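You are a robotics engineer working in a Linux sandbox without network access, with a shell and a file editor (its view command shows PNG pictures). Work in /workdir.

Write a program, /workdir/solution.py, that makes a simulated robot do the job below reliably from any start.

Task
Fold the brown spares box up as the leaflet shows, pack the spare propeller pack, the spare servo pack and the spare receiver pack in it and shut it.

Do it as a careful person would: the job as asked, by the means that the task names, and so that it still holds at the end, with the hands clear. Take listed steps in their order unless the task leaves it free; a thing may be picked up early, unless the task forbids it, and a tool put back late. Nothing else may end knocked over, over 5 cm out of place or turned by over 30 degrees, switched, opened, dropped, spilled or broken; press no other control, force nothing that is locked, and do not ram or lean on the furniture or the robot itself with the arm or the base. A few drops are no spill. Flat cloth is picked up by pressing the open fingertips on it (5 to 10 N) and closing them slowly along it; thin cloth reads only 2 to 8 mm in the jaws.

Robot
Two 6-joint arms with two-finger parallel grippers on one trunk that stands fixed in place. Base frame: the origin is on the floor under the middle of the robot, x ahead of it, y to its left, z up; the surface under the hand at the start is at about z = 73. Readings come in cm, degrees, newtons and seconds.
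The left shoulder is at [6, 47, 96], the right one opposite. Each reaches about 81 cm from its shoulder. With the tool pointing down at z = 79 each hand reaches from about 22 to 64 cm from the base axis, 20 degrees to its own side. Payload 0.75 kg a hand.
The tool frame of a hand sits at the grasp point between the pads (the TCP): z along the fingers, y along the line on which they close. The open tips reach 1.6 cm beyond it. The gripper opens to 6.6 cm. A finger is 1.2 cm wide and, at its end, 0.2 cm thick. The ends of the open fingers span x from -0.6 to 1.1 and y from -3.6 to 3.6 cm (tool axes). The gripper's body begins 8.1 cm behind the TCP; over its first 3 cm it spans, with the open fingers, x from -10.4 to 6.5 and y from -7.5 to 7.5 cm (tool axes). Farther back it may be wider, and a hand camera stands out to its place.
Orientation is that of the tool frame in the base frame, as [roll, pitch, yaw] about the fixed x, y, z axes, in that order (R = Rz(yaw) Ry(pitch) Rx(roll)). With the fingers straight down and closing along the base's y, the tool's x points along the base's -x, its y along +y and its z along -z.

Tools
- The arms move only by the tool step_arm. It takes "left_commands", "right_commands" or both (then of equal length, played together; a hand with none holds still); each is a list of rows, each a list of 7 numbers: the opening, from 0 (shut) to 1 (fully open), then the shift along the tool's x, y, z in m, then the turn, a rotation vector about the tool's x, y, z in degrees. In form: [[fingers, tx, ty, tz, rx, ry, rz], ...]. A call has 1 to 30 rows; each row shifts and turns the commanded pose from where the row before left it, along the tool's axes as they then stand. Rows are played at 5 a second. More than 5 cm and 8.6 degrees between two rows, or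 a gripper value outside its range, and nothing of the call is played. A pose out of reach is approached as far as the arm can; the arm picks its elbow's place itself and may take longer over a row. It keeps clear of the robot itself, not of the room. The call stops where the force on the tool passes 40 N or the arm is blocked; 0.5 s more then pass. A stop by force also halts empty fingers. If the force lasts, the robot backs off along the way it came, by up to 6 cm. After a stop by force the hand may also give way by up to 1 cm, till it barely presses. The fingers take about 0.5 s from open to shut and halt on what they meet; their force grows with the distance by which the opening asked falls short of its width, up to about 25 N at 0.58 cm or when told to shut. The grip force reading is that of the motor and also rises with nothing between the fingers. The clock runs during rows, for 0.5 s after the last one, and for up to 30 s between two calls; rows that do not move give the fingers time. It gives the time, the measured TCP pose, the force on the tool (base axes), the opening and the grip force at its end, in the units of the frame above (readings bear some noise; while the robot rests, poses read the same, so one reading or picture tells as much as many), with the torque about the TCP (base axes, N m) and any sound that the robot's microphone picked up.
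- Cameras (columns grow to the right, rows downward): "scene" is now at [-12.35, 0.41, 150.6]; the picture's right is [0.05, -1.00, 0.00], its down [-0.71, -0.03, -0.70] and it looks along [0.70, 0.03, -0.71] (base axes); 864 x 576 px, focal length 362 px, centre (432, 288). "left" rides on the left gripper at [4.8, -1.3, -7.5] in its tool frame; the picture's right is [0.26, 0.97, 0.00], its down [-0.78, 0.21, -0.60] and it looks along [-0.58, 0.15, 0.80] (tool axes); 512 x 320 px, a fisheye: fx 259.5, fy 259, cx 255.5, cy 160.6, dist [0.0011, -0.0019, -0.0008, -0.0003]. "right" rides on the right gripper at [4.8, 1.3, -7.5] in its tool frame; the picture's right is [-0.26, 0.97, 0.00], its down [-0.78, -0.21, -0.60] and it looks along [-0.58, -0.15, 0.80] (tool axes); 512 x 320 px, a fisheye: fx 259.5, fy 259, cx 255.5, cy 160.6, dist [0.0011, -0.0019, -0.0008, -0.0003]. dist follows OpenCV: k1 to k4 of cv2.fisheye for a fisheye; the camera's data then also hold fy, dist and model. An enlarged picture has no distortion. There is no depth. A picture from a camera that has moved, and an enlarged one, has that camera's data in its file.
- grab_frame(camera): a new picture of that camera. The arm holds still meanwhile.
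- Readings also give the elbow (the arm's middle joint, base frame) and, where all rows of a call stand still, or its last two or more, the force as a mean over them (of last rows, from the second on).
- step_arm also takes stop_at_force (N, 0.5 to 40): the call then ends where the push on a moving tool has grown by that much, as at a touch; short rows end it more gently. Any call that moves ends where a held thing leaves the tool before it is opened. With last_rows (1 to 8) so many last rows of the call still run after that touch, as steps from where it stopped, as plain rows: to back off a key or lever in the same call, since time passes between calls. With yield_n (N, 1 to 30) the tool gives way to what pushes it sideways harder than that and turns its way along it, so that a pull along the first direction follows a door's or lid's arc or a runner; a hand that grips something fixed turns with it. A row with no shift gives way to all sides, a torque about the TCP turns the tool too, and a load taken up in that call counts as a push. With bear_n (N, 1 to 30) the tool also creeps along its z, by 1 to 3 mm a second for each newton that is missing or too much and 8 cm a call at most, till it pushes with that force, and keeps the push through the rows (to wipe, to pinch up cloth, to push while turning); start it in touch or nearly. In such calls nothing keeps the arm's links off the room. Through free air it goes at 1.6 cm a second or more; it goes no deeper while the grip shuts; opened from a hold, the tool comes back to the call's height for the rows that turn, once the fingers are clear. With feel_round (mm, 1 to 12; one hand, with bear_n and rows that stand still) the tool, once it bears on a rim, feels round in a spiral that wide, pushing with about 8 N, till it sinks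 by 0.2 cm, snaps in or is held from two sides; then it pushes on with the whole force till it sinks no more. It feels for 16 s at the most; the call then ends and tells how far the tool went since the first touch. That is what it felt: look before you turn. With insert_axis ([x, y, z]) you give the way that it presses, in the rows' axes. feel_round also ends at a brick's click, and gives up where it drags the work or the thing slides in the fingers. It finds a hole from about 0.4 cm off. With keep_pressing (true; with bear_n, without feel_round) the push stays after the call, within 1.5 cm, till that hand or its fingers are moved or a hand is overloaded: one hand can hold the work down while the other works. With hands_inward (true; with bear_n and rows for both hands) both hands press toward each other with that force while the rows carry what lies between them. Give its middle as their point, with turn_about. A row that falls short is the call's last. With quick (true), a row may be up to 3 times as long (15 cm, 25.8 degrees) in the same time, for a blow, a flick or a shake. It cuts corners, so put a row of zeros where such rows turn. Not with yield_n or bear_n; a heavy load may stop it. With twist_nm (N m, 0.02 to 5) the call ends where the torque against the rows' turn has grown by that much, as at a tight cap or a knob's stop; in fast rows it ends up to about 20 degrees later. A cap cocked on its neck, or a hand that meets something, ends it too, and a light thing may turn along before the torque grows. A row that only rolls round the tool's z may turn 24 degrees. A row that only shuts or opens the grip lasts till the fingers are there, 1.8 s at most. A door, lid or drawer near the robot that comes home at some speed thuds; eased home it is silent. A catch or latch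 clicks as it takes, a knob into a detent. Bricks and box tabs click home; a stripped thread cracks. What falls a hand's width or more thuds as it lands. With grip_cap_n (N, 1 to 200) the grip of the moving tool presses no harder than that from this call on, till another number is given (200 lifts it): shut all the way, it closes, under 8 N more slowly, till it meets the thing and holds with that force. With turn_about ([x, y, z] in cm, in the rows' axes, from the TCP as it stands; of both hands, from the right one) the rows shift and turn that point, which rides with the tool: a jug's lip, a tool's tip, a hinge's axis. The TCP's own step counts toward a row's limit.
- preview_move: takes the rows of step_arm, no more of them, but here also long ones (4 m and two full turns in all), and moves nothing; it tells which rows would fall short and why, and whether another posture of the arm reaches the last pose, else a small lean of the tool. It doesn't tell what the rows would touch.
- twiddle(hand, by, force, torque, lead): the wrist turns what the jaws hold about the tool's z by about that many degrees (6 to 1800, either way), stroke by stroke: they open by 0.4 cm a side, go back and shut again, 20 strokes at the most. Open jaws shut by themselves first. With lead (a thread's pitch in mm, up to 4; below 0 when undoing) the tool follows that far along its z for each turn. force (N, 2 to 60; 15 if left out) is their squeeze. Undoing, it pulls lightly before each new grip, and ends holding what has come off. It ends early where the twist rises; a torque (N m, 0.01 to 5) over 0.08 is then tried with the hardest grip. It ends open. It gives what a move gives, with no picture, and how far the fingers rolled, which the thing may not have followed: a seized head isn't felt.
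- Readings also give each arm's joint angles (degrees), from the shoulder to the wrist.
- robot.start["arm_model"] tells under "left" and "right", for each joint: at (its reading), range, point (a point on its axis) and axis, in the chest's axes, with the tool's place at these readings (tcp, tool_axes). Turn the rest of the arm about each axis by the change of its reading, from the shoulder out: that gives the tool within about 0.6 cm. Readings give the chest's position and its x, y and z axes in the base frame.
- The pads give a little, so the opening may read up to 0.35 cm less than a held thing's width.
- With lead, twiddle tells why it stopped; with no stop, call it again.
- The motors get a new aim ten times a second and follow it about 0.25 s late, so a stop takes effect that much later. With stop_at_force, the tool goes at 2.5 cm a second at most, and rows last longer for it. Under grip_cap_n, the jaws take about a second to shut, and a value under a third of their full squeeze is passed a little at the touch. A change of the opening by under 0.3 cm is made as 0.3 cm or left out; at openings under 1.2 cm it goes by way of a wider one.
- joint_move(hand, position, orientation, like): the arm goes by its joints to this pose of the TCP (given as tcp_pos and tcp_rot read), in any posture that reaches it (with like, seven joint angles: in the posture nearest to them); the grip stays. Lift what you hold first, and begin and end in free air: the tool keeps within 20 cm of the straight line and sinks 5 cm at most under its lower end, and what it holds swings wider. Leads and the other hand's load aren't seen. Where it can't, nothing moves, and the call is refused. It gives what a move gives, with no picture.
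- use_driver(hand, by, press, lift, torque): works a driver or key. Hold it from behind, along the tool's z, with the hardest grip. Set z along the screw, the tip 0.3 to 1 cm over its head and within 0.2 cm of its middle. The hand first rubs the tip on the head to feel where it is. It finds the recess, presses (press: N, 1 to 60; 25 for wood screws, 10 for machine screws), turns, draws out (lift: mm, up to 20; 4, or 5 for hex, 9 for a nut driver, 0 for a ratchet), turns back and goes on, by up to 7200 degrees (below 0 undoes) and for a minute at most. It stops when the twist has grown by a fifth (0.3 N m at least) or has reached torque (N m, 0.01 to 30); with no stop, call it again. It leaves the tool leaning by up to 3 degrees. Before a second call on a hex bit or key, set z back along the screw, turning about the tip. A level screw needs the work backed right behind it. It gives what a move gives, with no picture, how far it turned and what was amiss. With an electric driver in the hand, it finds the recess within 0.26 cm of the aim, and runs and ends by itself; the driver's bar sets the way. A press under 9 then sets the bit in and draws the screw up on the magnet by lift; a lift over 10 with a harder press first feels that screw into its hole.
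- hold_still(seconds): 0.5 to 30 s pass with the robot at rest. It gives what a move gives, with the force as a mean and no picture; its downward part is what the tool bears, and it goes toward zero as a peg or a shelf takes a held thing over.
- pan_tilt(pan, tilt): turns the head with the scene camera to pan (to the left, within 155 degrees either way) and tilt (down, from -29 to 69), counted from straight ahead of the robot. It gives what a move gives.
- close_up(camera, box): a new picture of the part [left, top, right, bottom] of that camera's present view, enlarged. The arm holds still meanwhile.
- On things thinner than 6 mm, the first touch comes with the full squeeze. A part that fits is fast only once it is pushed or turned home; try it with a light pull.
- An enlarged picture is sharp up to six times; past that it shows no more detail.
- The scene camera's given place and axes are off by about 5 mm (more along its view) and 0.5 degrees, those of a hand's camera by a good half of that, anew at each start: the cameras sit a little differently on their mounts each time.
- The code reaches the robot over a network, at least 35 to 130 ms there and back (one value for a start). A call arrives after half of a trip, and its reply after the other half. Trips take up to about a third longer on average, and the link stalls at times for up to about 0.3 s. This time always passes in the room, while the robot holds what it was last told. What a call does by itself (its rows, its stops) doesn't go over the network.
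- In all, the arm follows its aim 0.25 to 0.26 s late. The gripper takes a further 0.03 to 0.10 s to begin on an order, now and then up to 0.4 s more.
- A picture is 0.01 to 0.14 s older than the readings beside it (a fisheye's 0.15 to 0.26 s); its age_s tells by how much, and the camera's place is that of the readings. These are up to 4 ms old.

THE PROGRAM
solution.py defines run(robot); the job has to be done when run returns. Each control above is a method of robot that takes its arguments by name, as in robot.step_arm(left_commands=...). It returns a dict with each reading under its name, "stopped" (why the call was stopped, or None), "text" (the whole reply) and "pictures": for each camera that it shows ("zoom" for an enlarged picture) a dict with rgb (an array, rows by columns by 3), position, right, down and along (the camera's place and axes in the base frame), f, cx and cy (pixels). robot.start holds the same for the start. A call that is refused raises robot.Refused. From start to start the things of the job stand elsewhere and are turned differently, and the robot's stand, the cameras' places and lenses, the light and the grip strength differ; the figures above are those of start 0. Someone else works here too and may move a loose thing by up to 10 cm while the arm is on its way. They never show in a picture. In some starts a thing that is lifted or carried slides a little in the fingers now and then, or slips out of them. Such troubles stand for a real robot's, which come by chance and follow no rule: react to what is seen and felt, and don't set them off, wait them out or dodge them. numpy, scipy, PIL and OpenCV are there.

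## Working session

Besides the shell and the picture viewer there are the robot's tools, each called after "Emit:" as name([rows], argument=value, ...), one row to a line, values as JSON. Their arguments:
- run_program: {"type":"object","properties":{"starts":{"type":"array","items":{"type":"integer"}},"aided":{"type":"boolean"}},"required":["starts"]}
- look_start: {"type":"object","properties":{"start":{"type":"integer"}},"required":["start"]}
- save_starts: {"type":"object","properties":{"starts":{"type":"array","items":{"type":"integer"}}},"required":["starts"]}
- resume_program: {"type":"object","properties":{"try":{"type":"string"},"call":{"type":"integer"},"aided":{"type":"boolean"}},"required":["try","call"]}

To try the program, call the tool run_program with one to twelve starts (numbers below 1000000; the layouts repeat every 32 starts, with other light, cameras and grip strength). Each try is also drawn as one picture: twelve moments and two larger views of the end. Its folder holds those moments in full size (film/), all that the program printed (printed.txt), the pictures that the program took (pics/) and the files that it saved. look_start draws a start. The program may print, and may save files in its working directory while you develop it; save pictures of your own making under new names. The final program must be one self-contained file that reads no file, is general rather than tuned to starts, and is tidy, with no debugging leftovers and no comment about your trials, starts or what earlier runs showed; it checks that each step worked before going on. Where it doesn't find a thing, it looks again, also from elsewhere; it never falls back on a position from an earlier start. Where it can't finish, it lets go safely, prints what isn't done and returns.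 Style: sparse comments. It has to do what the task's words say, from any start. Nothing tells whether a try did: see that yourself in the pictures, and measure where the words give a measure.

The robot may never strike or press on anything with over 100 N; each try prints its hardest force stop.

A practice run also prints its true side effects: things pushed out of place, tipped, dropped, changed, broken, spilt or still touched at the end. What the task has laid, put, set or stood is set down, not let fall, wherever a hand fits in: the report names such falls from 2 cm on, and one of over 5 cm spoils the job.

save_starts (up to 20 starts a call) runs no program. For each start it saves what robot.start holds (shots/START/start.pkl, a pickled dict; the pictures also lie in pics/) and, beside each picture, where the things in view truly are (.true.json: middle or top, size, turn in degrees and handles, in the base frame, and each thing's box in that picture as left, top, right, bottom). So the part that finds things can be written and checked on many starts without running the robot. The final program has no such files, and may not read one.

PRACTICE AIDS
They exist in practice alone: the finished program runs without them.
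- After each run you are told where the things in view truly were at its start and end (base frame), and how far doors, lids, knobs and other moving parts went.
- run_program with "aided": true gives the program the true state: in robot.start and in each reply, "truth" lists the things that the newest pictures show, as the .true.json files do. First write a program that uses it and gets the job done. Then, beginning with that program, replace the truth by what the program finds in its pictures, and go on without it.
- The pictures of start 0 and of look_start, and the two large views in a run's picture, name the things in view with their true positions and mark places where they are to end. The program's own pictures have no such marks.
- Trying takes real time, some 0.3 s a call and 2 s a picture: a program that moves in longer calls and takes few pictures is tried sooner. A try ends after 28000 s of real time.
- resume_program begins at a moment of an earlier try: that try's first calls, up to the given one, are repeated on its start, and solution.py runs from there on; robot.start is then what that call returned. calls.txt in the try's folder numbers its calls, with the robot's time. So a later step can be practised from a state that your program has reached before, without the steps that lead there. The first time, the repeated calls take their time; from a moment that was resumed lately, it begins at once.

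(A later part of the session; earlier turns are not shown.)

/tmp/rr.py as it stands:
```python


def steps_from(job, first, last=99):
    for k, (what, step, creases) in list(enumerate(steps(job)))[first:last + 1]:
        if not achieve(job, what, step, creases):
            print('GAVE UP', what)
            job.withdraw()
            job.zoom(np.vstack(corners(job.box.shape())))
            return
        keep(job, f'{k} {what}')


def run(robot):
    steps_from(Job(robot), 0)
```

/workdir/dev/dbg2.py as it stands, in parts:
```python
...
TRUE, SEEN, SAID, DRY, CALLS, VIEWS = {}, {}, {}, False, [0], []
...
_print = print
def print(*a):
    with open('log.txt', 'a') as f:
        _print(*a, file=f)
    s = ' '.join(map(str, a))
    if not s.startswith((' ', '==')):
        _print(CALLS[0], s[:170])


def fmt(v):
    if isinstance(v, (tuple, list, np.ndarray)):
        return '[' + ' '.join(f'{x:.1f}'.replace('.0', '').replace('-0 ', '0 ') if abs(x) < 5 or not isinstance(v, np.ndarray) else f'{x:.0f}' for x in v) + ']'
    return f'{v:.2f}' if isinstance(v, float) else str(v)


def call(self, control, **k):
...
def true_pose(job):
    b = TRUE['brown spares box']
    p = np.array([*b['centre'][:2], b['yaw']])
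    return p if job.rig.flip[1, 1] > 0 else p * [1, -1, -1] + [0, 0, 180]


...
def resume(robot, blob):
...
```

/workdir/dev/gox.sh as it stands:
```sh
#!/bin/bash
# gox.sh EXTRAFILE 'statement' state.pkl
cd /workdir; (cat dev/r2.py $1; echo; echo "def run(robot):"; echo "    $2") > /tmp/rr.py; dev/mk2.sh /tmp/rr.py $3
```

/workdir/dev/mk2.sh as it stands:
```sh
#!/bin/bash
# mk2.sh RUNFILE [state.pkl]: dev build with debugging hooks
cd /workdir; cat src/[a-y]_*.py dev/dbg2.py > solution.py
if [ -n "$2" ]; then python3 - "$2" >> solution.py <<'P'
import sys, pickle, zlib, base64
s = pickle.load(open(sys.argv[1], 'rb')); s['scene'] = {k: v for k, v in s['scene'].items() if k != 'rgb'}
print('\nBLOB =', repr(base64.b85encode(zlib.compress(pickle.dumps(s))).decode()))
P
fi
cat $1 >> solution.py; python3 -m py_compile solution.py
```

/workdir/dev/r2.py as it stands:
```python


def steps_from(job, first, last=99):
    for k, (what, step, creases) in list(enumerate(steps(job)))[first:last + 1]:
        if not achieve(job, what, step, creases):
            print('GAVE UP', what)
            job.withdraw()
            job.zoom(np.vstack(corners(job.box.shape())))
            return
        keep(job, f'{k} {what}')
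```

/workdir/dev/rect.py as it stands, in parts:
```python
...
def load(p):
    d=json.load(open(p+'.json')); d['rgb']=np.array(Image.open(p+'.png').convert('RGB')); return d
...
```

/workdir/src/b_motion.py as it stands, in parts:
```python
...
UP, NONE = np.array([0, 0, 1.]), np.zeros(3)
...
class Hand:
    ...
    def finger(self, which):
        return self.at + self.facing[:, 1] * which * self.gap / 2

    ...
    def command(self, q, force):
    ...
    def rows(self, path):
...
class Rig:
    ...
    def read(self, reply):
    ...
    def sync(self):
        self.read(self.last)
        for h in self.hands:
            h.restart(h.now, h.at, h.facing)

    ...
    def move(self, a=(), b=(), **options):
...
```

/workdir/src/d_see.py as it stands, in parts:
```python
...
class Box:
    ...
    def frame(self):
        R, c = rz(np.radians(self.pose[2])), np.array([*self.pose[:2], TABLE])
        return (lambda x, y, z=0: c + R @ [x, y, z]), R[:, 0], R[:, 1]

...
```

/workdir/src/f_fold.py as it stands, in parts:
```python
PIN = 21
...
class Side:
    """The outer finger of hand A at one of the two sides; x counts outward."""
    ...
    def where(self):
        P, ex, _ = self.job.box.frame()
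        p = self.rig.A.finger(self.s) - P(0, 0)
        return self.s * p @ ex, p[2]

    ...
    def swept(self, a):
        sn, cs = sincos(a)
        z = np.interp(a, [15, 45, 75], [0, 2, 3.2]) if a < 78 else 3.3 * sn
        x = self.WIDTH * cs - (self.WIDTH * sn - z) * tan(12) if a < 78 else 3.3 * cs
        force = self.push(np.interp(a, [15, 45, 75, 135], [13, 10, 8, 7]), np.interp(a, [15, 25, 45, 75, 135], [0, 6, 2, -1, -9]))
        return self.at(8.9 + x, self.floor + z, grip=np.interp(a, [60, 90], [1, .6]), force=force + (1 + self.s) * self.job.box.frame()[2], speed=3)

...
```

```bash
cd /workdir; grep -h " edge " runs/08[5-9]_*/log.txt runs/09*/log.txt runs/100_*/log.txt | awk '{print}' | cut -c1-100 | sort -k6 | awk '{ $1=""; print }' | column -c 200 | head -60; grep -B3 -A1 "passed its limit" runs/08[4-9]_*/log.txt runs/09*/log.txt | cut -c1-220 | head -60
```

```text
runs/084_start2/log.txt- 178 drag [-5 -0.7 -0.2] [7 0.7 9] [-2.2 -0.2 0.1] [6 3.4 8] 
runs/084_start2/log.txt- 180 look 37.1,2.7,180 e[0.3 0.3 0.2] q0.73 
runs/084_start2/log.txt- 190 edge 0.01 [13.3 0] [18 0.1 -3.3] [-13 2.4 23] 
runs/084_start2/log.txt:  >>193 stopped in row 4 (right hand): the force on the tool passed its limit at 40 N (the readings are from after the
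runs/084_start2/log.txt:fold up the left side: stopped in row 4 (right hand): the force on the tool passed its limit at 40 N (the readings are from after the stop); the commanded pose is now the measured one
runs/084_start2/log.txt- 202 look 37.7,2.6,179 e[0.3 0.3 0.4] q0.77 rs=87(-2) ls=0
--
runs/084_start5/log.txt-fold up the left side: the side stays flat
runs/084_start5/log.txt- 221 look 37.8,2.6,178 e[0.2 -0.5 -0.6] q0.86 rs=88 ls=0
runs/084_start5/log.txt- 231 edge 0.24 [13.5 0.4] [8 6 1.8] [-12 0.6 26] 
runs/084_start5/log.txt:  >>233 stopped in row 4 (right hand): the force on the tool passed its limit at 40 N (the readings are from after the
runs/084_start5/log.txt:fold up the left side: stopped in row 4 (right hand): the force on the tool passed its limit at 40 N (the readings are from after the stop); the commanded pose is now the measured one
runs/084_start5/log.txt- 242 look 38.5,2.6,178 e[0.3 -0.5 -0.4] q0.84 rs=88 ls=0
--
runs/086_start8/log.txt- 120 look 44.0,5.8,180 e[0.4 -0.1 0.1] q0.97 rs=4
runs/086_start8/log.txt- 125   30 [13.1 0.8] [-17 6 -4] [0.2 -0.1 -0.8] 
runs/086_start8/log.txt- 126   60 [12.7 1.9] [-20 8 -1] [0.3 -0.1 -0.8] 
runs/086_start8/log.txt:  >>127 stopped in row 3 (right hand): the force on the tool passed its limit at 40 N (the readings are from after the
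runs/086_start8/log.txt:fold up the right side: stopped in row 3 (right hand): the force on the tool passed its limit at 40 N (the readings are from after the stop); the commanded pose is now the measured one
runs/086_start8/log.txt- 136 look 44.5,5.7,179 e[0.4 -0.1 0.4] q0.94 rs=32(-2) ls=0bash: column: command not found
```

```bash
cd /workdir; python3 - <<'E'
import glob,re,numpy as np
for f in sorted(glob.glob('runs/08[6-9]_*/log.txt')+glob.glob('runs/09*/log.txt')+glob.glob('runs/100*/log.txt')):
    t=open(f).read().split('== 2 ')[0]
    e=re.findall(r' edge \S+ \[.*?\] \[.*?\] (\[.*?\])',t)
    s=re.findall(r'  60 (\[.*?\]) (\[.*?\]).*(\[.*?\])',t)
    if e: print(f[5:16],e,s[:1])
E
sed -n '/^def pin_station/,/^class Side/p' src/f_fold.py >/dev/null; python3 dev/dry2.py 43.5,5,180 'side=Side(job,1); job.approach((rig.A, side.at(14.4, 10)), (rig.B, pin_station(box, -.7, 1))); pin(job,-.7,PIN,1); side.lift(); rig.move([], unpin(job)); pin(job,1.5,PIN,-1); side.sweep(5,.5)' -v
```

```text
086_start10 ['[6 -8 27]'] [('[10.9 3.1]', '[-7 -1.4 -2]', '[-0.3 -0.8 -0.1]')]
086_start11 ['[12 -0.6 24]'] [('[12.4 2.2]', '[-16 5 -0.2]', '[0.7 0.3 -1]')]
086_start13 ['[9 -4.6 26]'] [('[12.7 1.9]', '[-19 8 0.1]', '[-0.6 0.2 -0.5]')]
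086_start15 ['[8 -2.9 25]'] [('[12.9 2.1]', '[-20 8 0.1]', '[0 -0.3 -1.1]')]
086_start16 ['[11 -2 23]'] [('[11.5 2.8]', '[-12 3 2.4]', '[0.1 -0.6 -0.4]')]
086_start5/ ['[9 -2.7 23]'] [('[12.9 2]', '[-21 10 1.1]', '[-3.8 1.9 -0.5]')]
086_start8/ ['[6 -6 26]'] [('[12.7 1.9]', '[-20 8 -1]', '[0.3 -0.1 -0.8]')]
086_start9/ ['[7 -3.5 24]'] [('[12.4 2.2]', '[-18 8 0.7]', '[-0 0.7 -0.4]')]
089_start51 ['[11 -0.7 22]'] [('[12.9 2]', '[15 -0.4 4.8]', '[14 0.3 19]')]
089_start52 ['[8 -2.9 24]'] [('[12.5 2.1]', '[15 -4.1 0.7]', '[13 -2.9 21]')]
089_start54 ['[11 0.5 23]'] [('[12.7 2.1]', '[13 -0.9 8]', '[10 -4.6 21]')]
089_start55 ['[12 1 22]'] [('[12.7 1.9]', '[12 1.8 10]', '[6 -7 22]')]
089_start56 ['[14 1.2 24]', '[9 -0.9 23]'] [('[9.9 2.7]', '[1.7 2.8 6]', '[10 -3.5 22]')]
089_start57 ['[12 -2.3 23]'] [('[12.9 1.9]', '[16 -4.7 4.5]', '[9 -4.6 19]')]
089_start59 ['[12 -0.3 21]'] [('[12.7 1.9]', '[12 -0.2 10]', '[8 -8 25]')]
089_start61 ['[10 -1.7 22]'] [('[12.8 1.9]', '[13 0.4 10]', '[7 -8 24]')]
100_start11 ['[7 -3.3 22]'] [('[12.7 2.1]', '[15 -2.4 4]', '[13 -1.4 19]')]
100_start12 ['[4.1 -10 26]'] [('[12.8 2]', '[14 -1.9 6]', '[9 -6 22]')]
100_start15 ['[9 -4.8 25]'] [('[12.5 2.3]', '[14 -1.8 3.8]', '[12 0.5 20]')]
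100_start18 ['[12 0.2 24]'] [('[10.6 3]', '[7 0.7 -3.3]', '[9 -4.2 22]')]
  j A 
  j A 
  j B hands 0.0
job.approach((rig.A, side.at(14.4, 10)), (rig.B, pin_station(box, -.7, 1))) | j:hands 0.0
  m B hands 3.3 low 2.3 card 2.1 lim 12.2
  m B hands 4.4 low 2.3 card 2.1 lim 12.2
pin(job,-.7,PIN,1) | m:hands 3.3 m:low 2.3 m:card 2.1 m:lim 12.2
  m A hands 2.3
  m AB hands 1.7 low 2.3 card 2.1 lim 12.2
  m AB hands 1.7 low 2.3 card 2.1 lim 12.2
  m AB hands 1.7 low 2.3 card 2.1 lim 12.2
  m AB hands 1.8 low 2.3 card 2.1 lim 12.2
  m AB hands 1.9 low 2.3 card 2.1 lim 12.2
  m AB hands 1.9 low 2.3 card 2.1 lim 12.2
  m AB hands 1.9 low 2.3 card 2.1 lim 12.2
  m AB hands 1.9 low 2.3 card 2.1 lim 12.2
side.lift() | m:hands 1.7 m:low 2.3 m:card 2.1 m:lim 12.2
  m B hands 3.9 low 2.3 card 2.1 lim 12.2
rig.move([], unpin(job)) | m:hands 3.9 m:low 2.3 m:card 2.1 m:lim 12.2
  m B low 2.3 card 3.1 lim 12.5
  m B low 2.3 card 3.1 lim 12.5
pin(job,1.5,PIN,-1) | m:low 2.3 m:card 3.1 m:lim 12.5
  m A 
  m AB low 2.3 card 3.1 lim 12.5
  m A 
  m A hands 4.0
  m AB hands 3.3 low 2.3 card 3.1 lim 12.5
  m AB hands 3.3 low 2.3 card 3.1 lim 12.5
  m A hands 3.3
  m A hands 3.4
  m A hands 3.4
  m A hands 3.4
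  m A hands 3.4
  m A hands 3.4
  m A hands 3.4
  m A hands 3.4
  m A hands 3.5
  m A hands 3.5
  m A hands 3.5
  m A hands 3.5
  m AB hands 3.3 low 2.3 card 3.1 lim 12.5
side.sweep(5,.5) | m:hands 3.3 m:low 2.3 m:card 3.1 m:lim 12.5
```

```bash
cd /workdir; cat > solution.py <<'E'
def run(robot):
    print(robot.start['text'][:1500])
    r = robot.close_up(camera='scene', box=[340, 170, 540, 310])
    robot.grab_frame(camera='left')
    robot.grab_frame(camera='right')
    print([(t['name'], t['centre'], t.get('yaw'), t.get('now')) for t in r['truth'] if t['name'] in ('brown spares box', 'brown spares box right side')])
E
```

```text
(no output)
```

Emit:
resume_program(try="099_start150", call=123, aided=true)

```text
start 150: the program ran to its end; ended at 171 s after 3 calls; force stops 1, the hardest at 40 N; side effects: spares box is still touched; spares box right side is still touched; picture: runs/101_start150/film.png
truly, at the start (base frame, cm): brown spares box middle [48.0, 0.5, 73.1], turned -173.0 degrees; spare propeller pack middle [38.5, -38.8, 73.9], turned 112.0 degrees; brown spares box inside top [48.1, 0.3, 73.3], turned -173.0 degrees; spare servo pack middle [33.7, 28.1, 74.0], turned 169.0 degrees; spare receiver pack middle [66.0, 23.9, 74.0], turned 19.0 degrees; brown spares box right lid wing middle [40.9, -23.4, 73.1], turned to 0.0 degrees (shut 90.0, open 0.0); brown spares box right back ear middle [38.5, -12.2, 73.1], turned to 0.0 degrees (shut 90.0, open 0.0); brown spares box lid middle [50.8, -21.9, 73.1], turned to 0.0 degrees (shut 90.0, open 0.0); brown spares box back wall middle [49.4, -11.0, 73.1], turned to -0.0 degrees (shut 90.0, open 0.0); brown spares box lid flap middle [52.1, -32.4, 73.1], turned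 to 0.0 degrees (shut 90.0, open 0.0); brown spares box right front ear middle [35.7, 10.8, 73.1], turned to -0.0 degrees (shut 90.0, open 0.0); brown spares box left lid wing middle [60.8, -21.0, 73.1], turned to 0.0 degrees (shut 90.0, open 0.0); brown spares box right side middle [37.1, -0.9, 73.1], turned to 0.0 degrees (shut 90.0, open 0.0); brown spares box left back ear middle [60.4, -9.6, 73.1], turned to 0.0 degrees (shut 90.0, open 0.0); brown spares box wall top middle [46.3, 14.6, 73.1], turned to -0.0 degrees (shut 90.0, open 0.0); brown spares box front wall middle [46.6, 11.9, 73.1], turned to -0.0 degrees (shut 90.0, open 0.0)
truly, at the end (base frame, cm): brown spares box middle [44.2, 5.8, 73.1], turned -178.0 degrees; spare propeller pack middle [38.9, -42.1, 73.9], turned -180.0 degrees; brown spares box inside top [44.2, 5.6, 73.3], turned -178.0 degrees; spare servo pack middle [33.5, 31.0, 74.0], turned -180.0 degrees; spare receiver pack middle [66.0, 23.9, 74.0], turned 19.0 degrees; brown spares box right side middle [33.2, 5.4, 73.2], turned to 0.1 degrees (shut 90.0, open 0.0); brown spares box right front ear middle [32.8, 17.2, 73.2], turned to 0.0 degrees (shut 90.0, open 0.0); brown spares box back wall middle [44.5, -5.8, 73.1], turned to 0.0 degrees (shut 90.0, open 0.0); brown spares box front wall middle [43.8, 17.3, 73.2], turned to 0.1 degrees (shut 90.0, open 0.0); brown spares box left side middle [55.2, 6.1, 73.2], turned to 0.3 degrees (shut 90.0, open 0.0); brown spares box wall top middle [43.7, 20.0, 73.2], turned to -0.0 degrees (shut 90.0, open 0.0); brown spares box right back ear middle [33.5, -6.0, 73.2], turned to 0.4 degrees (shut 90.0, open 0.0); brown spares box inner wall middle [43.7, 22.6, 73.2], turned to -0.0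 degrees (shut 90.0, open 0.0); brown spares box left front ear middle [54.8, 17.8, 73.2], turned to 0.1 degrees (shut 90.0, open 0.0); brown spares box lid middle [44.9, -16.8, 73.2], turned to -0.0 degrees (shut 90.0, open 0.0); brown spares box right lid wing middle [34.8, -17.4, 73.2], turned to 0.4 degrees (shut 90.0, open 0.0)
truly, parts that move: brown spares box right lid wing turns from 90 (shut) to 0 (open) degrees: 0 at the start, 0 to 0.4 on the way, 0.4 at the end; brown spares box right back ear turns from 90 (shut) to 0 (open) degrees: 0 at the start, 0 to 0.4 on the way, 0.4 at the end; brown spares box lid turns from 90 (shut) to 0 (open) degrees: 0 at the start, 0 to 0 on the way, -0 at the end; brown spares box back wall turns from 90 (shut) to 0 (open) degrees: -0 at the start, -0 to 0.1 on the way, 0 at the end; brown spares box lid flap turns from 90 (shut) to 0 (open) degrees: 0 at the start, 0 to 0.5 on the way, 0.5 at the end; brown spares box right front ear turns from 90 (shut) to 0 (open) degrees: -0 at the start, -0 to -0 on the way, 0 at the end; brown spares box left lid wing turns from 90 (shut) to 0 (open) degrees: 0 at the start, 0 to 0.6 on the way, 0.6 at the end; brown spares box right side turns from 90 (shut) to 0 (open) degrees: 0 at the start, 0 to 0.2 on the way, 0.1 at the end
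time_s: 170.4
left_tcp_pos: [33.88, 9.28, 75.46]
left_tcp_rot: [-167.8, -8.8, -97.3]
left_wrist_force: [-1.1, 1.0, 6.2]
left_moment: [0.06, 0.29, -0.16]
left_finger_gap: 6.6
left_gripper_force: 0.0
left_joint angles: [54.9, 34.8, 0.0, 103.8, -7.1, 26.9, 144.4]
left_elbow: [18.61, 28.99, 117.19]
right_tcp_pos: [42.02, 5.92, 74.31]
right_tcp_rot: [-179.8, 39.0, -86.7]
right_wrist_force: [-1.5, -1.9, 2.4]
right_moment: [0.01, -0.16, -0.05]
right_finger_gap: 6.55
right_gripper_force: 0.0
right_joint angles: [47.8, 60.4, 0.0, 61.4, 46.1, 38.2, -77.7]
right_elbow: [25.5, -25.5, 105.71]
left joints allow a turn about the tool's z of: [320.0, -30.0]
right joints allow a turn about the tool's z of: [250.0, -90.0]
chest position: [-0.03, -0.0, 96.0]
chest axes: [[1.0, 0.0, 0.0002], [0.0, 1.0, 0.0], [-0.0002, 0.0, 1.0]]
head pan, tilt: [0.0, 55.0]
stops so far: 1, the hardest at 40 N
stopped in row 9 (right hand): the force on the tool passed its limit at 40 N (the readings are from after the stop); the commanded pose is now the measured one
[('brown spares box', [44.2, 5.8, 73.1], -178.0, None), ('brown spares box right side', [33.2, 5.4, 73.2], None, 0.1)]
```

Emit:
resume_program(try="099_start111", call=132, aided=true)

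```text
start 111: the program ran to its end; ended at 185 s after 3 calls; force stops 1, the hardest at 40 N; side effects: none; picture: runs/102_start111/film.png
truly, at the start (base frame, cm): brown spares box middle [41.1, 14.0, 73.1], turned -172.0 degrees; spare propeller pack middle [50.9, -26.5, 73.9], turned -162.0 degrees; brown spares box inside top [41.2, 13.8, 73.3], turned -172.0 degrees; spare servo pack middle [56.9, 33.7, 74.0], turned 95.0 degrees; spare receiver pack middle [44.8, 43.8, 74.0], turned 141.0 degrees; brown spares box right back ear middle [31.8, 1.1, 73.1], turned to 0.0 degrees (shut 90.0, open 0.0); brown spares box right lid wing middle [34.3, -10.0, 73.1], turned to 0.0 degrees (shut 90.0, open 0.0); brown spares box back wall middle [42.7, 2.5, 73.1], turned to -0.0 degrees (shut 90.0, open 0.0); brown spares box lid middle [44.2, -8.4, 73.1], turned to 0.0 degrees (shut 90.0, open 0.0); brown spares box inner wall middle [38.8, 30.7, 73.1], turned to 0.0 degrees (shut 90.0, open 0.0); brown spares box wall top middle [39.2, 28.0, 73.1], turned to -0.0 degrees (shut 90.0, open 0.0); brown spares box right side middle [30.2, 12.4, 73.1], turned to 0.0 degrees (shut 90.0, open 0.0); brown spares box front wall middle [39.6, 25.4, 73.1], turned to -0.0 degrees (shut 90.0, open 0.0); brown spares box left front ear middle [50.4, 27.1, 73.1], turned to -0.0 degrees (shut 90.0, open 0.0); brown spares box left back ear middle [53.6, 4.1, 73.1], turned to 0.0 degrees (shut 90.0, open 0.0); brown spares box left lid wing middle [54.2, -7.3, 73.1], turned to 0.0 degrees (shut 90.0, open 0.0)
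truly, at the end (base frame, cm): brown spares box middle [44.0, 6.6, 73.2], turned 180.0 degrees; spare propeller pack middle [57.3, -29.4, 73.9], turned -135.0 degrees; brown spares box inside top [44.0, 6.4, 73.3], turned 180.0 degrees; spare servo pack middle [56.9, 33.7, 74.0], turned 95.0 degrees; spare receiver pack middle [44.8, 43.8, 74.0], turned 141.0 degrees; brown spares box right side middle [33.8, 6.6, 75.1], turned to 50.5 degrees (shut 90.0, open 0.0); brown spares box right front ear middle [33.9, 18.4, 75.1], turned to 0.0 degrees (shut 90.0, open 0.0); brown spares box back wall middle [44.0, -4.9, 73.2], turned to 0.0 degrees (shut 90.0, open 0.0); brown spares box left side middle [55.0, 6.6, 73.2], turned to 0.3 degrees (shut 90.0, open 0.0); brown spares box front wall middle [44.0, 18.1, 73.2], turned to 0.4 degrees (shut 90.0, open 0.0); brown spares box left back ear middle [55.0, -4.9, 73.2], turned to 0.3 degrees (shut 90.0, open 0.0); brown spares box right back ear middle [33.8, -4.8, 75.1], turned to 0.3 degrees (shut 90.0, open 0.0); brown spares box wall top middle [44.0, 20.8, 73.2], turned to 0.0 degrees (shut 90.0, open 0.0); brown spares box inner wall middle [44.0, 23.5, 73.2], turned to -0.0 degrees (shut 90.0, open 0.0); brown spares box left front ear middle [55.0, 18.3, 73.2], turned to 0.2 degrees (shut 90.0, open 0.0); brown spares box lid middle [43.9, -15.9, 73.2], turned to -0.0 degrees (shut 90.0, open 0.0)
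truly, parts that move: brown spares box right back ear turns from 90 (shut) to 0 (open) degrees: 0 at the start, 0 to 0.3 on the way, 0.3 at the end; brown spares box right lid wing turns from 90 (shut) to 0 (open) degrees: 0 at the start, 0 to 0.5 on the way, 0.5 at the end; brown spares box back wall turns from 90 (shut) to 0 (open) degrees: -0 at the start, -0 to 0.2 on the way, 0 at the end; brown spares box lid turns from 90 (shut) to 0 (open) degrees: 0 at the start, -0.2 to 0 on the way, -0 at the end; brown spares box inner wall turns from 90 (shut) to 0 (open) degrees: 0 at the start, 0 to 0 on the way, -0 at the end; brown spares box wall top turns from 90 (shut) to 0 (open) degrees: -0 at the start, -0 to -0 on the way, 0 at the end; brown spares box right side turns from 90 (shut) to 0 (open) degrees: 0 at the start, 0 to 51.6 on the way, 50.5 at the end; brown spares box front wall turns from 90 (shut) to 0 (open) degrees: -0 at the start, -0 to 0.4 on the way, 0.4 at the end
time_s: 185.0
left_tcp_pos: [34.12, 10.48, 77.74]
left_tcp_rot: [-166.7, -6.7, -107.4]
left_wrist_force: [-1.0, -0.5, 1.1]
left_moment: [0.01, -0.09, -0.01]
left_finger_gap: 4.0
left_gripper_force: 0.6
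left_joint angles: [53.5, 30.6, 0.0, 105.8, -5.1, 29.1, 131.0]
left_elbow: [18.09, 30.59, 118.78]
right_tcp_pos: [45.21, 3.8, 75.23]
right_tcp_rot: [-177.8, 42.5, -86.9]
right_wrist_force: [0.4, -0.2, 2.4]
right_moment: [-0.05, -0.12, -0.11]
right_finger_gap: 6.55
right_gripper_force: 0.0
right_joint angles: [43.6, 59.3, 0.0, 63.4, 52.9, 37.7, -86.4]
right_elbow: [26.9, -27.1, 106.21]
left joints allow a turn about the tool's z of: [300.0, -40.0]
right joints allow a turn about the tool's z of: [260.0, -90.0]
chest position: [-0.0, 0.0, 96.02]
chest axes: [[1.0, 0.0, 0.0001], [0.0, 1.0, 0.0], [-0.0001, 0.0, 1.0]]
head pan, tilt: [0.0, 55.0]
stops so far: 1, the hardest at 40 N
stopped in row 3 (right hand): the force on the tool passed its limit at 40 N (the readings are from after the stop); the commanded pose is now the measured one
[('brown spares box', [44.0, 6.6, 73.2], 180.0, None), ('brown spares box right side', [33.9, 6.6, 75.1], None, 50.9)]
```

```bash
cd /workdir; ls runs/101_start150/pics runs/102_start111/pics | head -30; python3 - <<'E'
from PIL import Image
import glob
W=Image.new('RGB',(1500,1000))
for r,run in enumerate(('101_start150','102_start111')):
    fs=sorted(glob.glob(f'/workdir/runs/{run}/pics/*.png'))[-3:]
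    W.paste(Image.open([f for f in fs if 'zoom' in f][0]).convert('RGB').resize((750,500)),(0,r*500))
    W.paste(Image.open([f for f in fs if 'left' in f][0]).convert('RGB').resize((750,470)),(750,r*500))
W.save('/tmp/a.png')
E
```

```text
runs/101_start150/pics:
150_zoom.json
150_zoom.png
151_left.json
151_left.png
152_right.json
152_right.png

runs/102_start111/pics:
160_zoom.json
160_zoom.png
161_left.json
161_left.png
162_right.json
162_right.png
```

View /tmp/a.png

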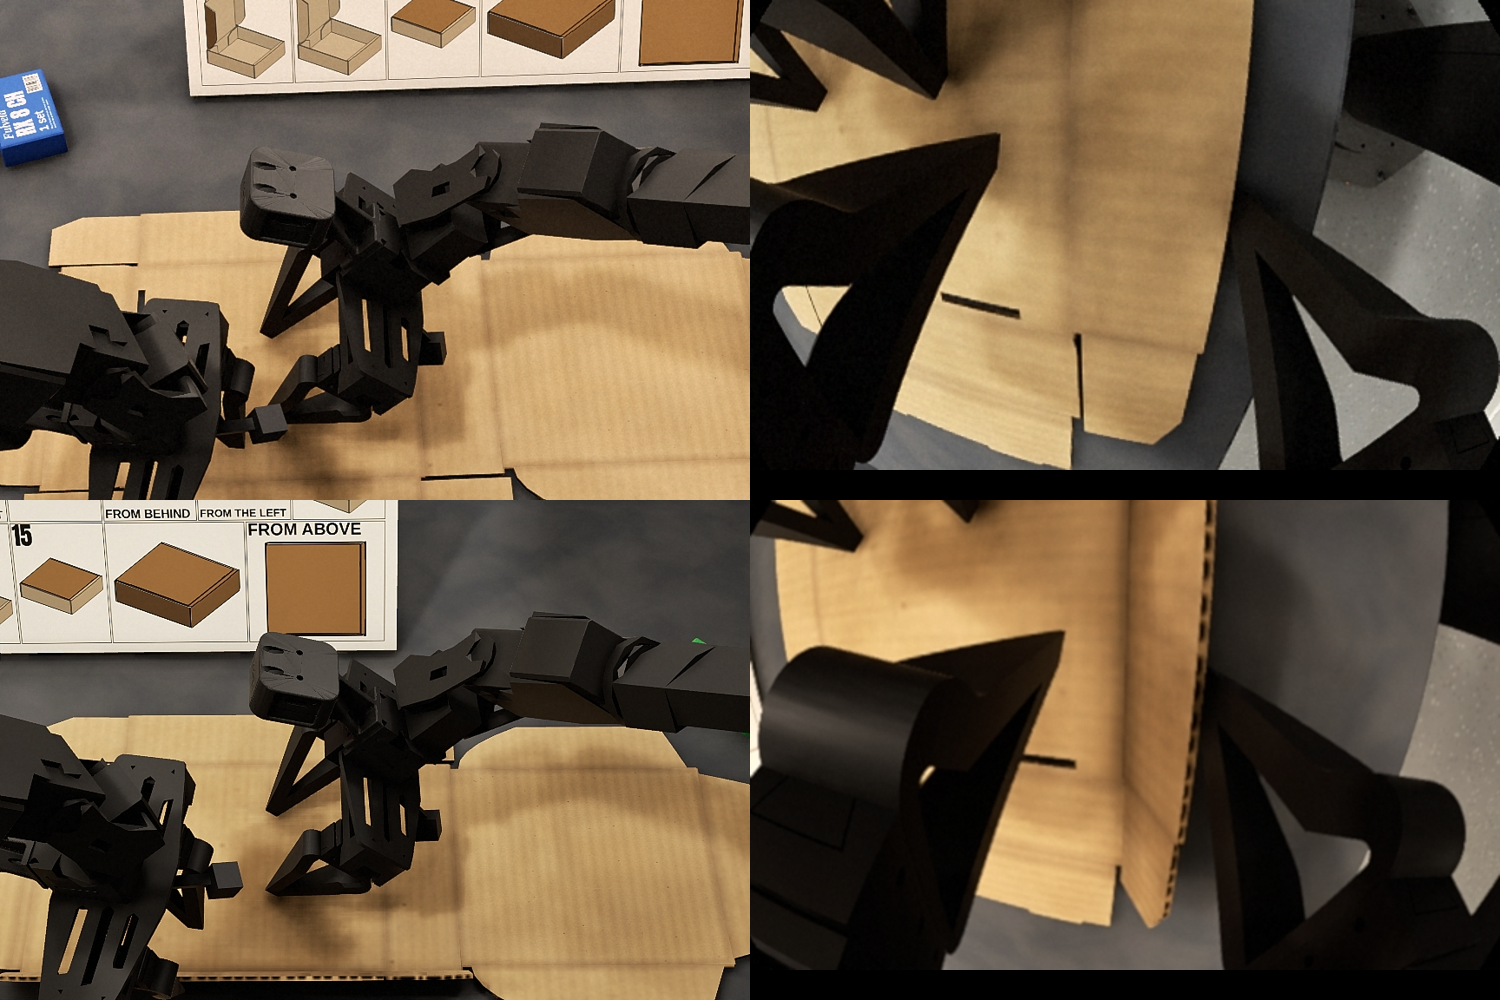

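```bash
cd /workdir; cat > dev/x_pin.py <<'E'


def take_over(robot, blob, a_force, b_force):
    job = resume(robot, blob)
    rig = job.rig
    rig.sync()
    r = rig.call('close_up', camera='scene', box=[340, 170, 540, 310])
    job.box.pose = true_pose(job) + [.5, 0, -.5]
    for h, f in ((rig.A, a_force), (rig.B, b_force)):
        h.force = np.array(f, float)
        h.cmd = h.command(h.q, h.force)
    return job


def say(job, label):
    rig = job.rig
    A, B = rig.hands
    rig.call('close_up', camera='scene', box=[340, 170, 540, 310])
    _print(label, 'A', np.round(A.finger(1), 2).tolist(), fmt(A.felt), 'B', np.round(B.at, 2).tolist(), fmt(B.felt), fmt(np.degrees(B.now - B.q) * 10), true_pose(job), TRUE['brown spares box right side']['now'])


def probe(robot, blob):
    job = take_over(robot, blob, [0, 0, -6], [0, 0, -21])
    rig, side = job.rig, Side(job, 1)
    at, push, ey = functools.partial(side.at, y=-3.7), side.push, job.box.frame()[2]
    level, floor = push(16, 0) + 1.5 * ey, side.where()[1]
    say(job, 'start')
    rig.move([at(13.2, floor, force=push(3, -6), speed=3)])
    say(job, 'edge')
    for share in (.25, .5, .75, 1, 1):
        rig.move([dict(force=push(3, 0) * (1 - share) + share * level - 6 * UP)], [dict(force=push(-10.4 * share, -21))])
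        say(job, share)
E
dev/gox.sh dev/x_pin.py 'probe(robot, BLOB)' runs/100_start150/state_109.pkl
```

```text
(no output)
```

Emit:
resume_program(try="099_start150", call=122, aided=true)

```text
start 150: the program ran to its end; ended at 175 s after 14 calls; force stops 0; side effects: spares box is still touched; spares box right side is still touched; picture: runs/103_start150/film.png
truly, at the start (base frame, cm): brown spares box middle [48.0, 0.5, 73.1], turned -173.0 degrees; spare propeller pack middle [38.5, -38.8, 73.9], turned 112.0 degrees; brown spares box inside top [48.1, 0.3, 73.3], turned -173.0 degrees; spare servo pack middle [33.7, 28.1, 74.0], turned 169.0 degrees; spare receiver pack middle [66.0, 23.9, 74.0], turned 19.0 degrees; brown spares box right lid wing middle [40.9, -23.4, 73.1], turned to 0.0 degrees (shut 90.0, open 0.0); brown spares box right back ear middle [38.5, -12.2, 73.1], turned to 0.0 degrees (shut 90.0, open 0.0); brown spares box lid middle [50.8, -21.9, 73.1], turned to 0.0 degrees (shut 90.0, open 0.0); brown spares box back wall middle [49.4, -11.0, 73.1], turned to -0.0 degrees (shut 90.0, open 0.0); brown spares box lid flap middle [52.1, -32.4, 73.1], turned to 0.0 degrees (shut 90.0, open 0.0); brown spares box right front ear middle [35.7, 10.8, 73.1], turned to -0.0 degrees (shut 90.0, open 0.0); brown spares box left lid wing middle [60.8, -21.0, 73.1], turned to 0.0 degrees (shut 90.0, open 0.0); brown spares box right side middle [37.1, -0.9, 73.1], turned to 0.0 degrees (shut 90.0, open 0.0); brown spares box left back ear middle [60.4, -9.6, 73.1], turned to 0.0 degrees (shut 90.0, open 0.0); brown spares box wall top middle [46.3, 14.6, 73.1], turned to -0.0 degrees (shut 90.0, open 0.0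); brown spares box front wall middle [46.6, 11.9, 73.1], turned to -0.0 degrees (shut 90.0, open 0.0)
truly, at the end (base frame, cm): brown spares box middle [43.9, 5.7, 73.1], turned -178.0 degrees; spare propeller pack middle [38.9, -42.1, 73.9], turned -180.0 degrees; brown spares box inside top [43.9, 5.5, 73.3], turned -178.0 degrees; spare servo pack middle [33.5, 31.0, 74.0], turned -180.0 degrees; spare receiver pack middle [66.0, 23.9, 74.0], turned 19.0 degrees; brown spares box right side middle [32.8, 5.3, 73.1], turned to 0.0 degrees (shut 90.0, open 0.0); brown spares box right front ear middle [32.5, 17.0, 73.2], turned to 0.0 degrees (shut 90.0, open 0.0); brown spares box back wall middle [44.3, -5.8, 73.2], turned to 0.1 degrees (shut 90.0, open 0.0); brown spares box left side middle [54.9, 6.1, 73.2], turned to 0.3 degrees (shut 90.0, open 0.0); brown spares box front wall middle [43.5, 17.2, 73.2], turned to 0.1 degrees (shut 90.0, open 0.0); brown spares box wall top middle [43.4, 19.9, 73.2], turned to 0.0 degrees (shut 90.0, open 0.0); brown spares box right back ear middle [33.3, -6.2, 73.2], turned to 0.3 degrees (shut 90.0, open 0.0); brown spares box left back ear middle [55.2, -5.4, 73.2], turned to 0.4 degrees (shut 90.0, open 0.0); brown spares box left front ear middle [54.4, 17.8, 73.2], turned to 0.1 degrees (shut 90.0, open 0.0); brown spares box inner wall middle [43.3, 22.5, 73.2], turned to -0.0 degrees (shut 90.0, open 0.0); brown spares box lid middle [44.6, -16.8, 73.2], turned to -0.1 degrees (shut 90.0, open 0.0)
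truly, parts that move: brown spares box right lid wing turns from 90 (shut) to 0 (open) degrees: 0 at the start, 0 to 0.4 on the way, 0.4 at the end; brown spares box right back ear turns from 90 (shut) to 0 (open) degrees: 0 at the start, 0 to 0.3 on the way, 0.3 at the end; brown spares box lid turns from 90 (shut) to 0 (open) degrees: 0 at the start, -0.1 to 0 on the way, -0.1 at the end; brown spares box back wall turns from 90 (shut) to 0 (open) degrees: -0 at the start, -0 to 0.1 on the way, 0.1 at the end; brown spares box lid flap turns from 90 (shut) to 0 (open) degrees: 0 at the start, 0 to 0.5 on the way, 0.5 at the end; brown spares box right front ear turns from 90 (shut) to 0 (open) degrees: -0 at the start, -0 to -0 on the way, 0 at the end; brown spares box left lid wing turns from 90 (shut) to 0 (open) degrees: 0 at the start, 0 to 0.6 on the way, 0.6 at the end; brown spares box right side turns from 90 (shut) to 0 (open) degrees: 0 at the start, 0 to 0.2 on the way, 0 at the end
start A [29.99, 8.8, 73.12] [-2.3 6 11] B [43.66, 6.27, 73.79] [-6 -8 26] [0 0 0 0 0 0] [  44.1    5.7 -178. ] 0.2
edge A [30.19, 8.7, 73.1] [-14 10 22] B [43.77, 6.23, 73.78] [-4.8 -6 24] [-2 2 -4 -1 4 -1] [  43.9    5.7 -178. ] 0.2
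0.25 A [30.2, 8.7, 73.08] [-18 11 23] B [43.79, 6.24, 73.78] [-0.1 -7 26] [-1.5 2 -3.7 -3.5 3.9 1.6] [  43.9    5.7 -178. ] 0.2
0.5 A [30.19, 8.69, 73.06] [-19 9 22] B [43.81, 6.24, 73.8] [3.7 -4.2 25] [-1.5 3 -6 -3.5 6 2.6] [  43.9    5.7 -178. ] 0.2
0.75 A [30.95, 8.64, 73.08] [-18 4.7 14] B [43.81, 6.25, 73.81] [1.1 -10 26] [-2.5 3 -8 -4.5 8 1.6] [  43.9    5.7 -178. ] 0.1
1 A [30.97, 8.61, 73.07] [-20 6 18] B [43.82, 6.25, 73.8] [9 -4.6 25] [-2.5 3 -6 1.5 6 -5] [  43.9    5.7 -178. ] 0.0
1 A [30.96, 8.62, 73.05] [-21 4.8 18] B [43.82, 6.24, 73.81] [9 -4.6 25] [-2.5 3 -4.7 2.5 6 -5] [  43.9    5.7 -178. ] 0.0
```

```bash
cd /workdir; cat >> dev/x_pin.py <<'E'


def probe2(robot, blob, variant):
    job = take_over(robot, blob, [0, 0, 0], [0, 0, -21])
    rig, side = job.rig, Side(job, 1)
    A, B = rig.hands
    job.box.pose = true_pose(job) + [.1, -.3, -.5]
    ey = job.box.frame()[2]
    side.floor = .05
    A.cmd = A.rows([side.swept(a) for a in (30, 45, 60)])[-1][1:]
    B.cmd = B.rows([dict(force=side.push(-10, -PIN) - 2 * ey)])[-1][1:]
    say(job, 'start')
    _print(side.where())
    if variant:
        for _ in range(4):
            if side.where()[0] < 12:
                break
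            rig.move([dict(force=A.force + 3 * UP), dict(rows=1)])
            say(job, 'up')
            _print(side.where())
    rig.move([side.swept(a) for a in (75, 90, 105)] + [dict(rows=1)], [dict(force=side.push(-5, -15))])
    say(job, 'end')
E
dev/gox.sh dev/x_pin.py 'probe2(robot, BLOB, 1)' runs/100_start111/state_91.pkl
```

```text
(no output)
```

Emit:
resume_program(try="099_start111", call=131, aided=true)

```text
start 111: the program ran to its end; ended at 187 s after 6 calls; force stops 0; side effects: spares box is still touched; spares box right side is still touched; picture: runs/104_start111/film.png
truly, at the start (base frame, cm): brown spares box middle [41.1, 14.0, 73.1], turned -172.0 degrees; spare propeller pack middle [50.9, -26.5, 73.9], turned -162.0 degrees; brown spares box inside top [41.2, 13.8, 73.3], turned -172.0 degrees; spare servo pack middle [56.9, 33.7, 74.0], turned 95.0 degrees; spare receiver pack middle [44.8, 43.8, 74.0], turned 141.0 degrees; brown spares box right back ear middle [31.8, 1.1, 73.1], turned to 0.0 degrees (shut 90.0, open 0.0); brown spares box right lid wing middle [34.3, -10.0, 73.1], turned to 0.0 degrees (shut 90.0, open 0.0); brown spares box back wall middle [42.7, 2.5, 73.1], turned to -0.0 degrees (shut 90.0, open 0.0); brown spares box lid middle [44.2, -8.4, 73.1], turned to 0.0 degrees (shut 90.0, open 0.0); brown spares box inner wall middle [38.8, 30.7, 73.1], turned to 0.0 degrees (shut 90.0, open 0.0); brown spares box wall top middle [39.2, 28.0, 73.1], turned to -0.0 degrees (shut 90.0, open 0.0); brown spares box right side middle [30.2, 12.4, 73.1], turned to 0.0 degrees (shut 90.0, open 0.0); brown spares box front wall middle [39.6, 25.4, 73.1], turned to -0.0 degrees (shut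 90.0, open 0.0); brown spares box left front ear middle [50.4, 27.1, 73.1], turned to -0.0 degrees (shut 90.0, open 0.0); brown spares box left back ear middle [53.6, 4.1, 73.1], turned to 0.0 degrees (shut 90.0, open 0.0); brown spares box left lid wing middle [54.2, -7.3, 73.1], turned to 0.0 degrees (shut 90.0, open 0.0)
truly, at the end (base frame, cm): brown spares box middle [43.8, 6.7, 73.1], turned -180.0 degrees; spare propeller pack middle [57.3, -29.4, 73.9], turned -135.0 degrees; brown spares box inside top [43.8, 6.5, 73.3], turned -180.0 degrees; spare servo pack middle [56.9, 33.7, 74.0], turned 95.0 degrees; spare receiver pack middle [44.8, 43.8, 74.0], turned 141.0 degrees; brown spares box right side middle [35.9, 6.7, 75.4], turned to 108.6 degrees (shut 90.0, open 0.0); brown spares box right front ear middle [35.9, 18.4, 75.4], turned to 0.0 degrees (shut 90.0, open 0.0); brown spares box back wall middle [43.8, -4.8, 73.2], turned to 0.1 degrees (shut 90.0, open 0.0); brown spares box left side middle [54.8, 6.7, 73.2], turned to 0.3 degrees (shut 90.0, open 0.0); brown spares box front wall middle [43.8, 18.2, 73.2], turned to 0.6 degrees (shut 90.0, open 0.0); brown spares box right back ear middle [35.9, -4.8, 75.4], turned to 0.2 degrees (shut 90.0, open 0.0); brown spares box wall top middle [43.8, 20.9, 73.2], turned to 0.0 degrees (shut 90.0, open 0.0); brown spares box left back ear middle [54.8, -4.8, 73.2], turned to 0.3 degrees (shut 90.0, open 0.0); brown spares box inner wall middle [43.8, 23.5, 73.2], turned to -0.0 degrees (shut 90.0, open 0.0); brown spares box left front ear middle [54.8, 18.4, 73.2], turned to 0.3 degrees (shut 90.0, open 0.0); brown spares box lid middle [43.8, -15.8, 73.2], turned to -0.1 degrees (shut 90.0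, open 0.0)
truly, parts that move: brown spares box right back ear turns from 90 (shut) to 0 (open) degrees: 0 at the start, 0 to 0.3 on the way, 0.2 at the end; brown spares box right lid wing turns from 90 (shut) to 0 (open) degrees: 0 at the start, 0 to 0.5 on the way, 0.5 at the end; brown spares box back wall turns from 90 (shut) to 0 (open) degrees: -0 at the start, -0 to 0.2 on the way, 0.1 at the end; brown spares box lid turns from 90 (shut) to 0 (open) degrees: 0 at the start, -0.2 to 0 on the way, -0.1 at the end; brown spares box inner wall turns from 90 (shut) to 0 (open) degrees: 0 at the start, 0 to 0 on the way, -0 at the end; brown spares box wall top turns from 90 (shut) to 0 (open) degrees: -0 at the start, -0 to -0 on the way, 0 at the end; brown spares box right side turns from 90 (shut) to 0 (open) degrees: 0 at the start, 0 to 108.6 on the way, 108.6 at the end; brown spares box front wall turns from 90 (shut) to 0 (open) degrees: -0 at the start, -0 to 0.6 on the way, 0.6 at the end
start A [30.68, 10.81, 75.0] [-21 8 -0.5] B [44.52, 4.81, 73.6] [10 -3.1 18] [-0.3 0.1 -0.3 -1.8 0.7 0.4] [  43.5    6.7 -179. ] 28.5
(np.float64(12.885196082725235), np.float64(2.000630151548066))
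up A [33.84, 10.35, 76.7] [-7 0.5 -1] B [44.37, 4.86, 73.62] [10 -3.7 20] [0.7 0.1 -0.3 1.2 2.7 -3.6] [  43.8    6.6 -180. ] 73.7
(np.float64(9.726381067817266), np.float64(3.6991265753432714))
end A [36.03, 10.54, 76.41] [-7 1.3 5] B [44.37, 4.91, 73.65] [4.2 -0.9 14] [0.7 -0.9 -0.3 0.2 1.7 -1.6] [  43.8    6.7 -180. ] 108.6
```

```bash
cd /workdir; cat >> dev/x_pin.py <<'E'


def probe3(robot, blob):
    job = take_over(robot, blob, [0, 0, -6], [0, 0, -21])
    rig, side = job.rig, Side(job, 1)
    at, push, ey = functools.partial(side.at, y=-3.7), side.push, job.box.frame()[2]
    level, floor = push(16, 0) + 1.5 * ey, side.where()[1]
    say(job, 'start')
    rig.move([dict(force=-1 * UP), at(13.2, floor, force=push(3, -1), speed=3)])
    say(job, 'edge')
    for share in (.25, .5, .75, 1, 1):
        rig.move([dict(force=push(3, -1) * (1 - share) + share * (level - 6 * UP))], [dict(force=push(-10.4 * share, -21))])
        say(job, share)
E
dev/gox.sh dev/x_pin.py 'probe3(robot, BLOB)' runs/100_start150/state_109.pkl
```

```text
(no output)
```

Emit:
resume_program(try="099_start150", call=122, aided=true)

```text
start 150: the program ran to its end; ended at 175 s after 14 calls; force stops 0; side effects: spares box is still touched; spares box right side is still touched; picture: runs/105_start150/film.png
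truly, at the start (base frame, cm): brown spares box middle [48.0, 0.5, 73.1], turned -173.0 degrees; spare propeller pack middle [38.5, -38.8, 73.9], turned 112.0 degrees; brown spares box inside top [48.1, 0.3, 73.3], turned -173.0 degrees; spare servo pack middle [33.7, 28.1, 74.0], turned 169.0 degrees; spare receiver pack middle [66.0, 23.9, 74.0], turned 19.0 degrees; brown spares box right lid wing middle [40.9, -23.4, 73.1], turned to 0.0 degrees (shut 90.0, open 0.0); brown spares box right back ear middle [38.5, -12.2, 73.1], turned to 0.0 degrees (shut 90.0, open 0.0); brown spares box lid middle [50.8, -21.9, 73.1], turned to 0.0 degrees (shut 90.0, open 0.0); brown spares box back wall middle [49.4, -11.0, 73.1], turned to -0.0 degrees (shut 90.0, open 0.0); brown spares box lid flap middle [52.1, -32.4, 73.1], turned to 0.0 degrees (shut 90.0, open 0.0); brown spares box right front ear middle [35.7, 10.8, 73.1], turned to -0.0 degrees (shut 90.0, open 0.0); brown spares box left lid wing middle [60.8, -21.0, 73.1], turned to 0.0 degrees (shut 90.0, open 0.0); brown spares box right side middle [37.1, -0.9, 73.1], turned to 0.0 degrees (shut 90.0, open 0.0); brown spares box left back ear middle [60.4, -9.6, 73.1], turned to 0.0 degrees (shut 90.0, open 0.0); brown spares box wall top middle [46.3, 14.6, 73.1], turned to -0.0 degrees (shut 90.0, open 0.0); brown spares box front wall middle [46.6, 11.9, 73.1], turned to -0.0 degrees (shut 90.0, open 0.0)
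truly, at the end (base frame, cm): brown spares box middle [43.9, 5.7, 73.1], turned -178.0 degrees; spare propeller pack middle [38.9, -42.1, 73.9], turned -180.0 degrees; brown spares box inside top [43.9, 5.5, 73.3], turned -178.0 degrees; spare servo pack middle [33.5, 31.0, 74.0], turned -180.0 degrees; spare receiver pack middle [66.0, 23.9, 74.0], turned 19.0 degrees; brown spares box right side middle [32.9, 5.3, 73.2], turned to 0.1 degrees (shut 90.0, open 0.0); brown spares box right front ear middle [32.5, 17.0, 73.2], turned to 0.0 degrees (shut 90.0, open 0.0); brown spares box back wall middle [44.3, -5.8, 73.2], turned to 0.1 degrees (shut 90.0, open 0.0); brown spares box left side middle [54.9, 6.1, 73.2], turned to 0.3 degrees (shut 90.0, open 0.0); brown spares box front wall middle [43.5, 17.2, 73.2], turned to 0.1 degrees (shut 90.0, open 0.0); brown spares box wall top middle [43.4, 19.9, 73.2], turned to 0.0 degrees (shut 90.0, open 0.0); brown spares box right back ear middle [33.3, -6.2, 73.2], turned to 0.3 degrees (shut 90.0, open 0.0); brown spares box left back ear middle [55.2, -5.4, 73.2], turned to 0.4 degrees (shut 90.0, open 0.0); brown spares box left front ear middle [54.5, 17.8, 73.2], turned to 0.1 degrees (shut 90.0, open 0.0); brown spares box inner wall middle [43.3, 22.5, 73.2], turned to -0.0 degrees (shut 90.0, open 0.0); brown spares box lid middle [44.6, -16.8, 73.2], turned to -0.1 degrees (shut 90.0, open 0.0)
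truly, parts that move: brown spares box right lid wing turns from 90 (shut) to 0 (open) degrees: 0 at the start, 0 to 0.4 on the way, 0.4 at the end; brown spares box right back ear turns from 90 (shut) to 0 (open) degrees: 0 at the start, 0 to 0.3 on the way, 0.3 at the end; brown spares box lid turns from 90 (shut) to 0 (open) degrees: 0 at the start, -0.1 to 0 on the way, -0.1 at the end; brown spares box back wall turns from 90 (shut) to 0 (open) degrees: -0 at the start, -0 to 0.1 on the way, 0.1 at the end; brown spares box lid flap turns from 90 (shut) to 0 (open) degrees: 0 at the start, 0 to 0 on the way, 0 at the end; brown spares box right front ear turns from 90 (shut) to 0 (open) degrees: -0 at the start, -0 to -0 on the way, 0 at the end; brown spares box left lid wing turns from 90 (shut) to 0 (open) degrees: 0 at the start, 0 to 0.6 on the way, 0.6 at the end; brown spares box right side turns from 90 (shut) to 0 (open) degrees: 0 at the start, 0 to 0.2 on the way, 0.1 at the end
start A [29.99, 8.8, 73.12] [-2.3 6 11] B [43.66, 6.27, 73.79] [-6 -8 26] [0 0 0 0 0 0] [  44.1    5.7 -178. ] 0.2
edge A [30.19, 8.7, 73.1] [-14 11 17] B [43.78, 6.23, 73.78] [-4.8 -6 24] [-2 2 -4 -1 4 -1] [  43.9    5.7 -178. ] 0.2
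0.25 A [30.2, 8.68, 73.08] [-18 10 22] B [43.8, 6.24, 73.78] [-1.8 -9 26] [-1.5 2 -6 -3.5 4.9 1.6] [  43.9    5.7 -178. ] 0.2
0.5 A [30.21, 8.67, 73.1] [-20 11 22] B [43.82, 6.24, 73.79] [2.6 -6 26] [-1.5 3 -6 -2.5 4.9 0.6] [  43.9    5.7 -178. ] 0.2
0.75 A [30.98, 8.63, 73.08] [-18 4.2 12] B [43.82, 6.25, 73.81] [1 -11 26] [-2.5 3 -8 -3.5 8 1.6] [  43.9    5.7 -178. ] 0.1
1 A [30.96, 8.62, 73.06] [-21 6 15] B [43.82, 6.25, 73.8] [9 -5 26] [-2.5 3 -7 -0.5 7 -2.4] [  43.9    5.7 -178. ] 0.1
1 A [30.97, 8.62, 73.06] [-22 6 15] B [43.82, 6.25, 73.8] [9 -4.6 26] [-2.5 3 -7 0.5 7 -3.4] [  43.9    5.7 -178. ] 0.1
```

```bash
cd /workdir; sed -i 's/rig.move(\[dict(force=-1 \* UP), at(13.2, floor, force=push(3, -1), speed=3)\])/rig.move([at(13.2, floor, y=-4.4, force=push(4, -4) - 3 * ey, speed=3), dict(rows=1)])/' dev/x_pin.py
python3 - <<'E'
s=open('/workdir/dev/x_pin.py').read()
s=s.replace("rig.move([dict(force=push(3, -1) * (1 - share)","rig.move([dict(force=(push(4, -4) - 3 * ey) * (1 - share)")
open('/workdir/dev/x_pin.py','w').write(s)
E
dev/gox.sh dev/x_pin.py 'probe3(robot, BLOB)' runs/100_start150/state_109.pkl; python3 -c "
import pickle; s=pickle.load(open('/workdir/runs/100_start150/state_109.pkl','rb')); print(s['table']['near'])"; python3 -c "
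import json,glob
for f in glob.glob('/workdir/shots/22/pics/*scene*.true.json'):
    print([ (t['name'],t.get('centre'),t.get('size')) for t in json.load(open(f)) if 'table' in t['name'] or 'bench' in t['name']])"
```

```text
28.5Traceback (most recent call last):
  File "<string>", line 4, in <module>
    print([ (t['name'],t.get('centre'),t.get('size')) for t in json.load(open(f)) if 'table' in t['name'] or 'bench' in t['name']])
                                                                                                ~^^^^^^^^
TypeError: string indices must be integers, not 'str'
```

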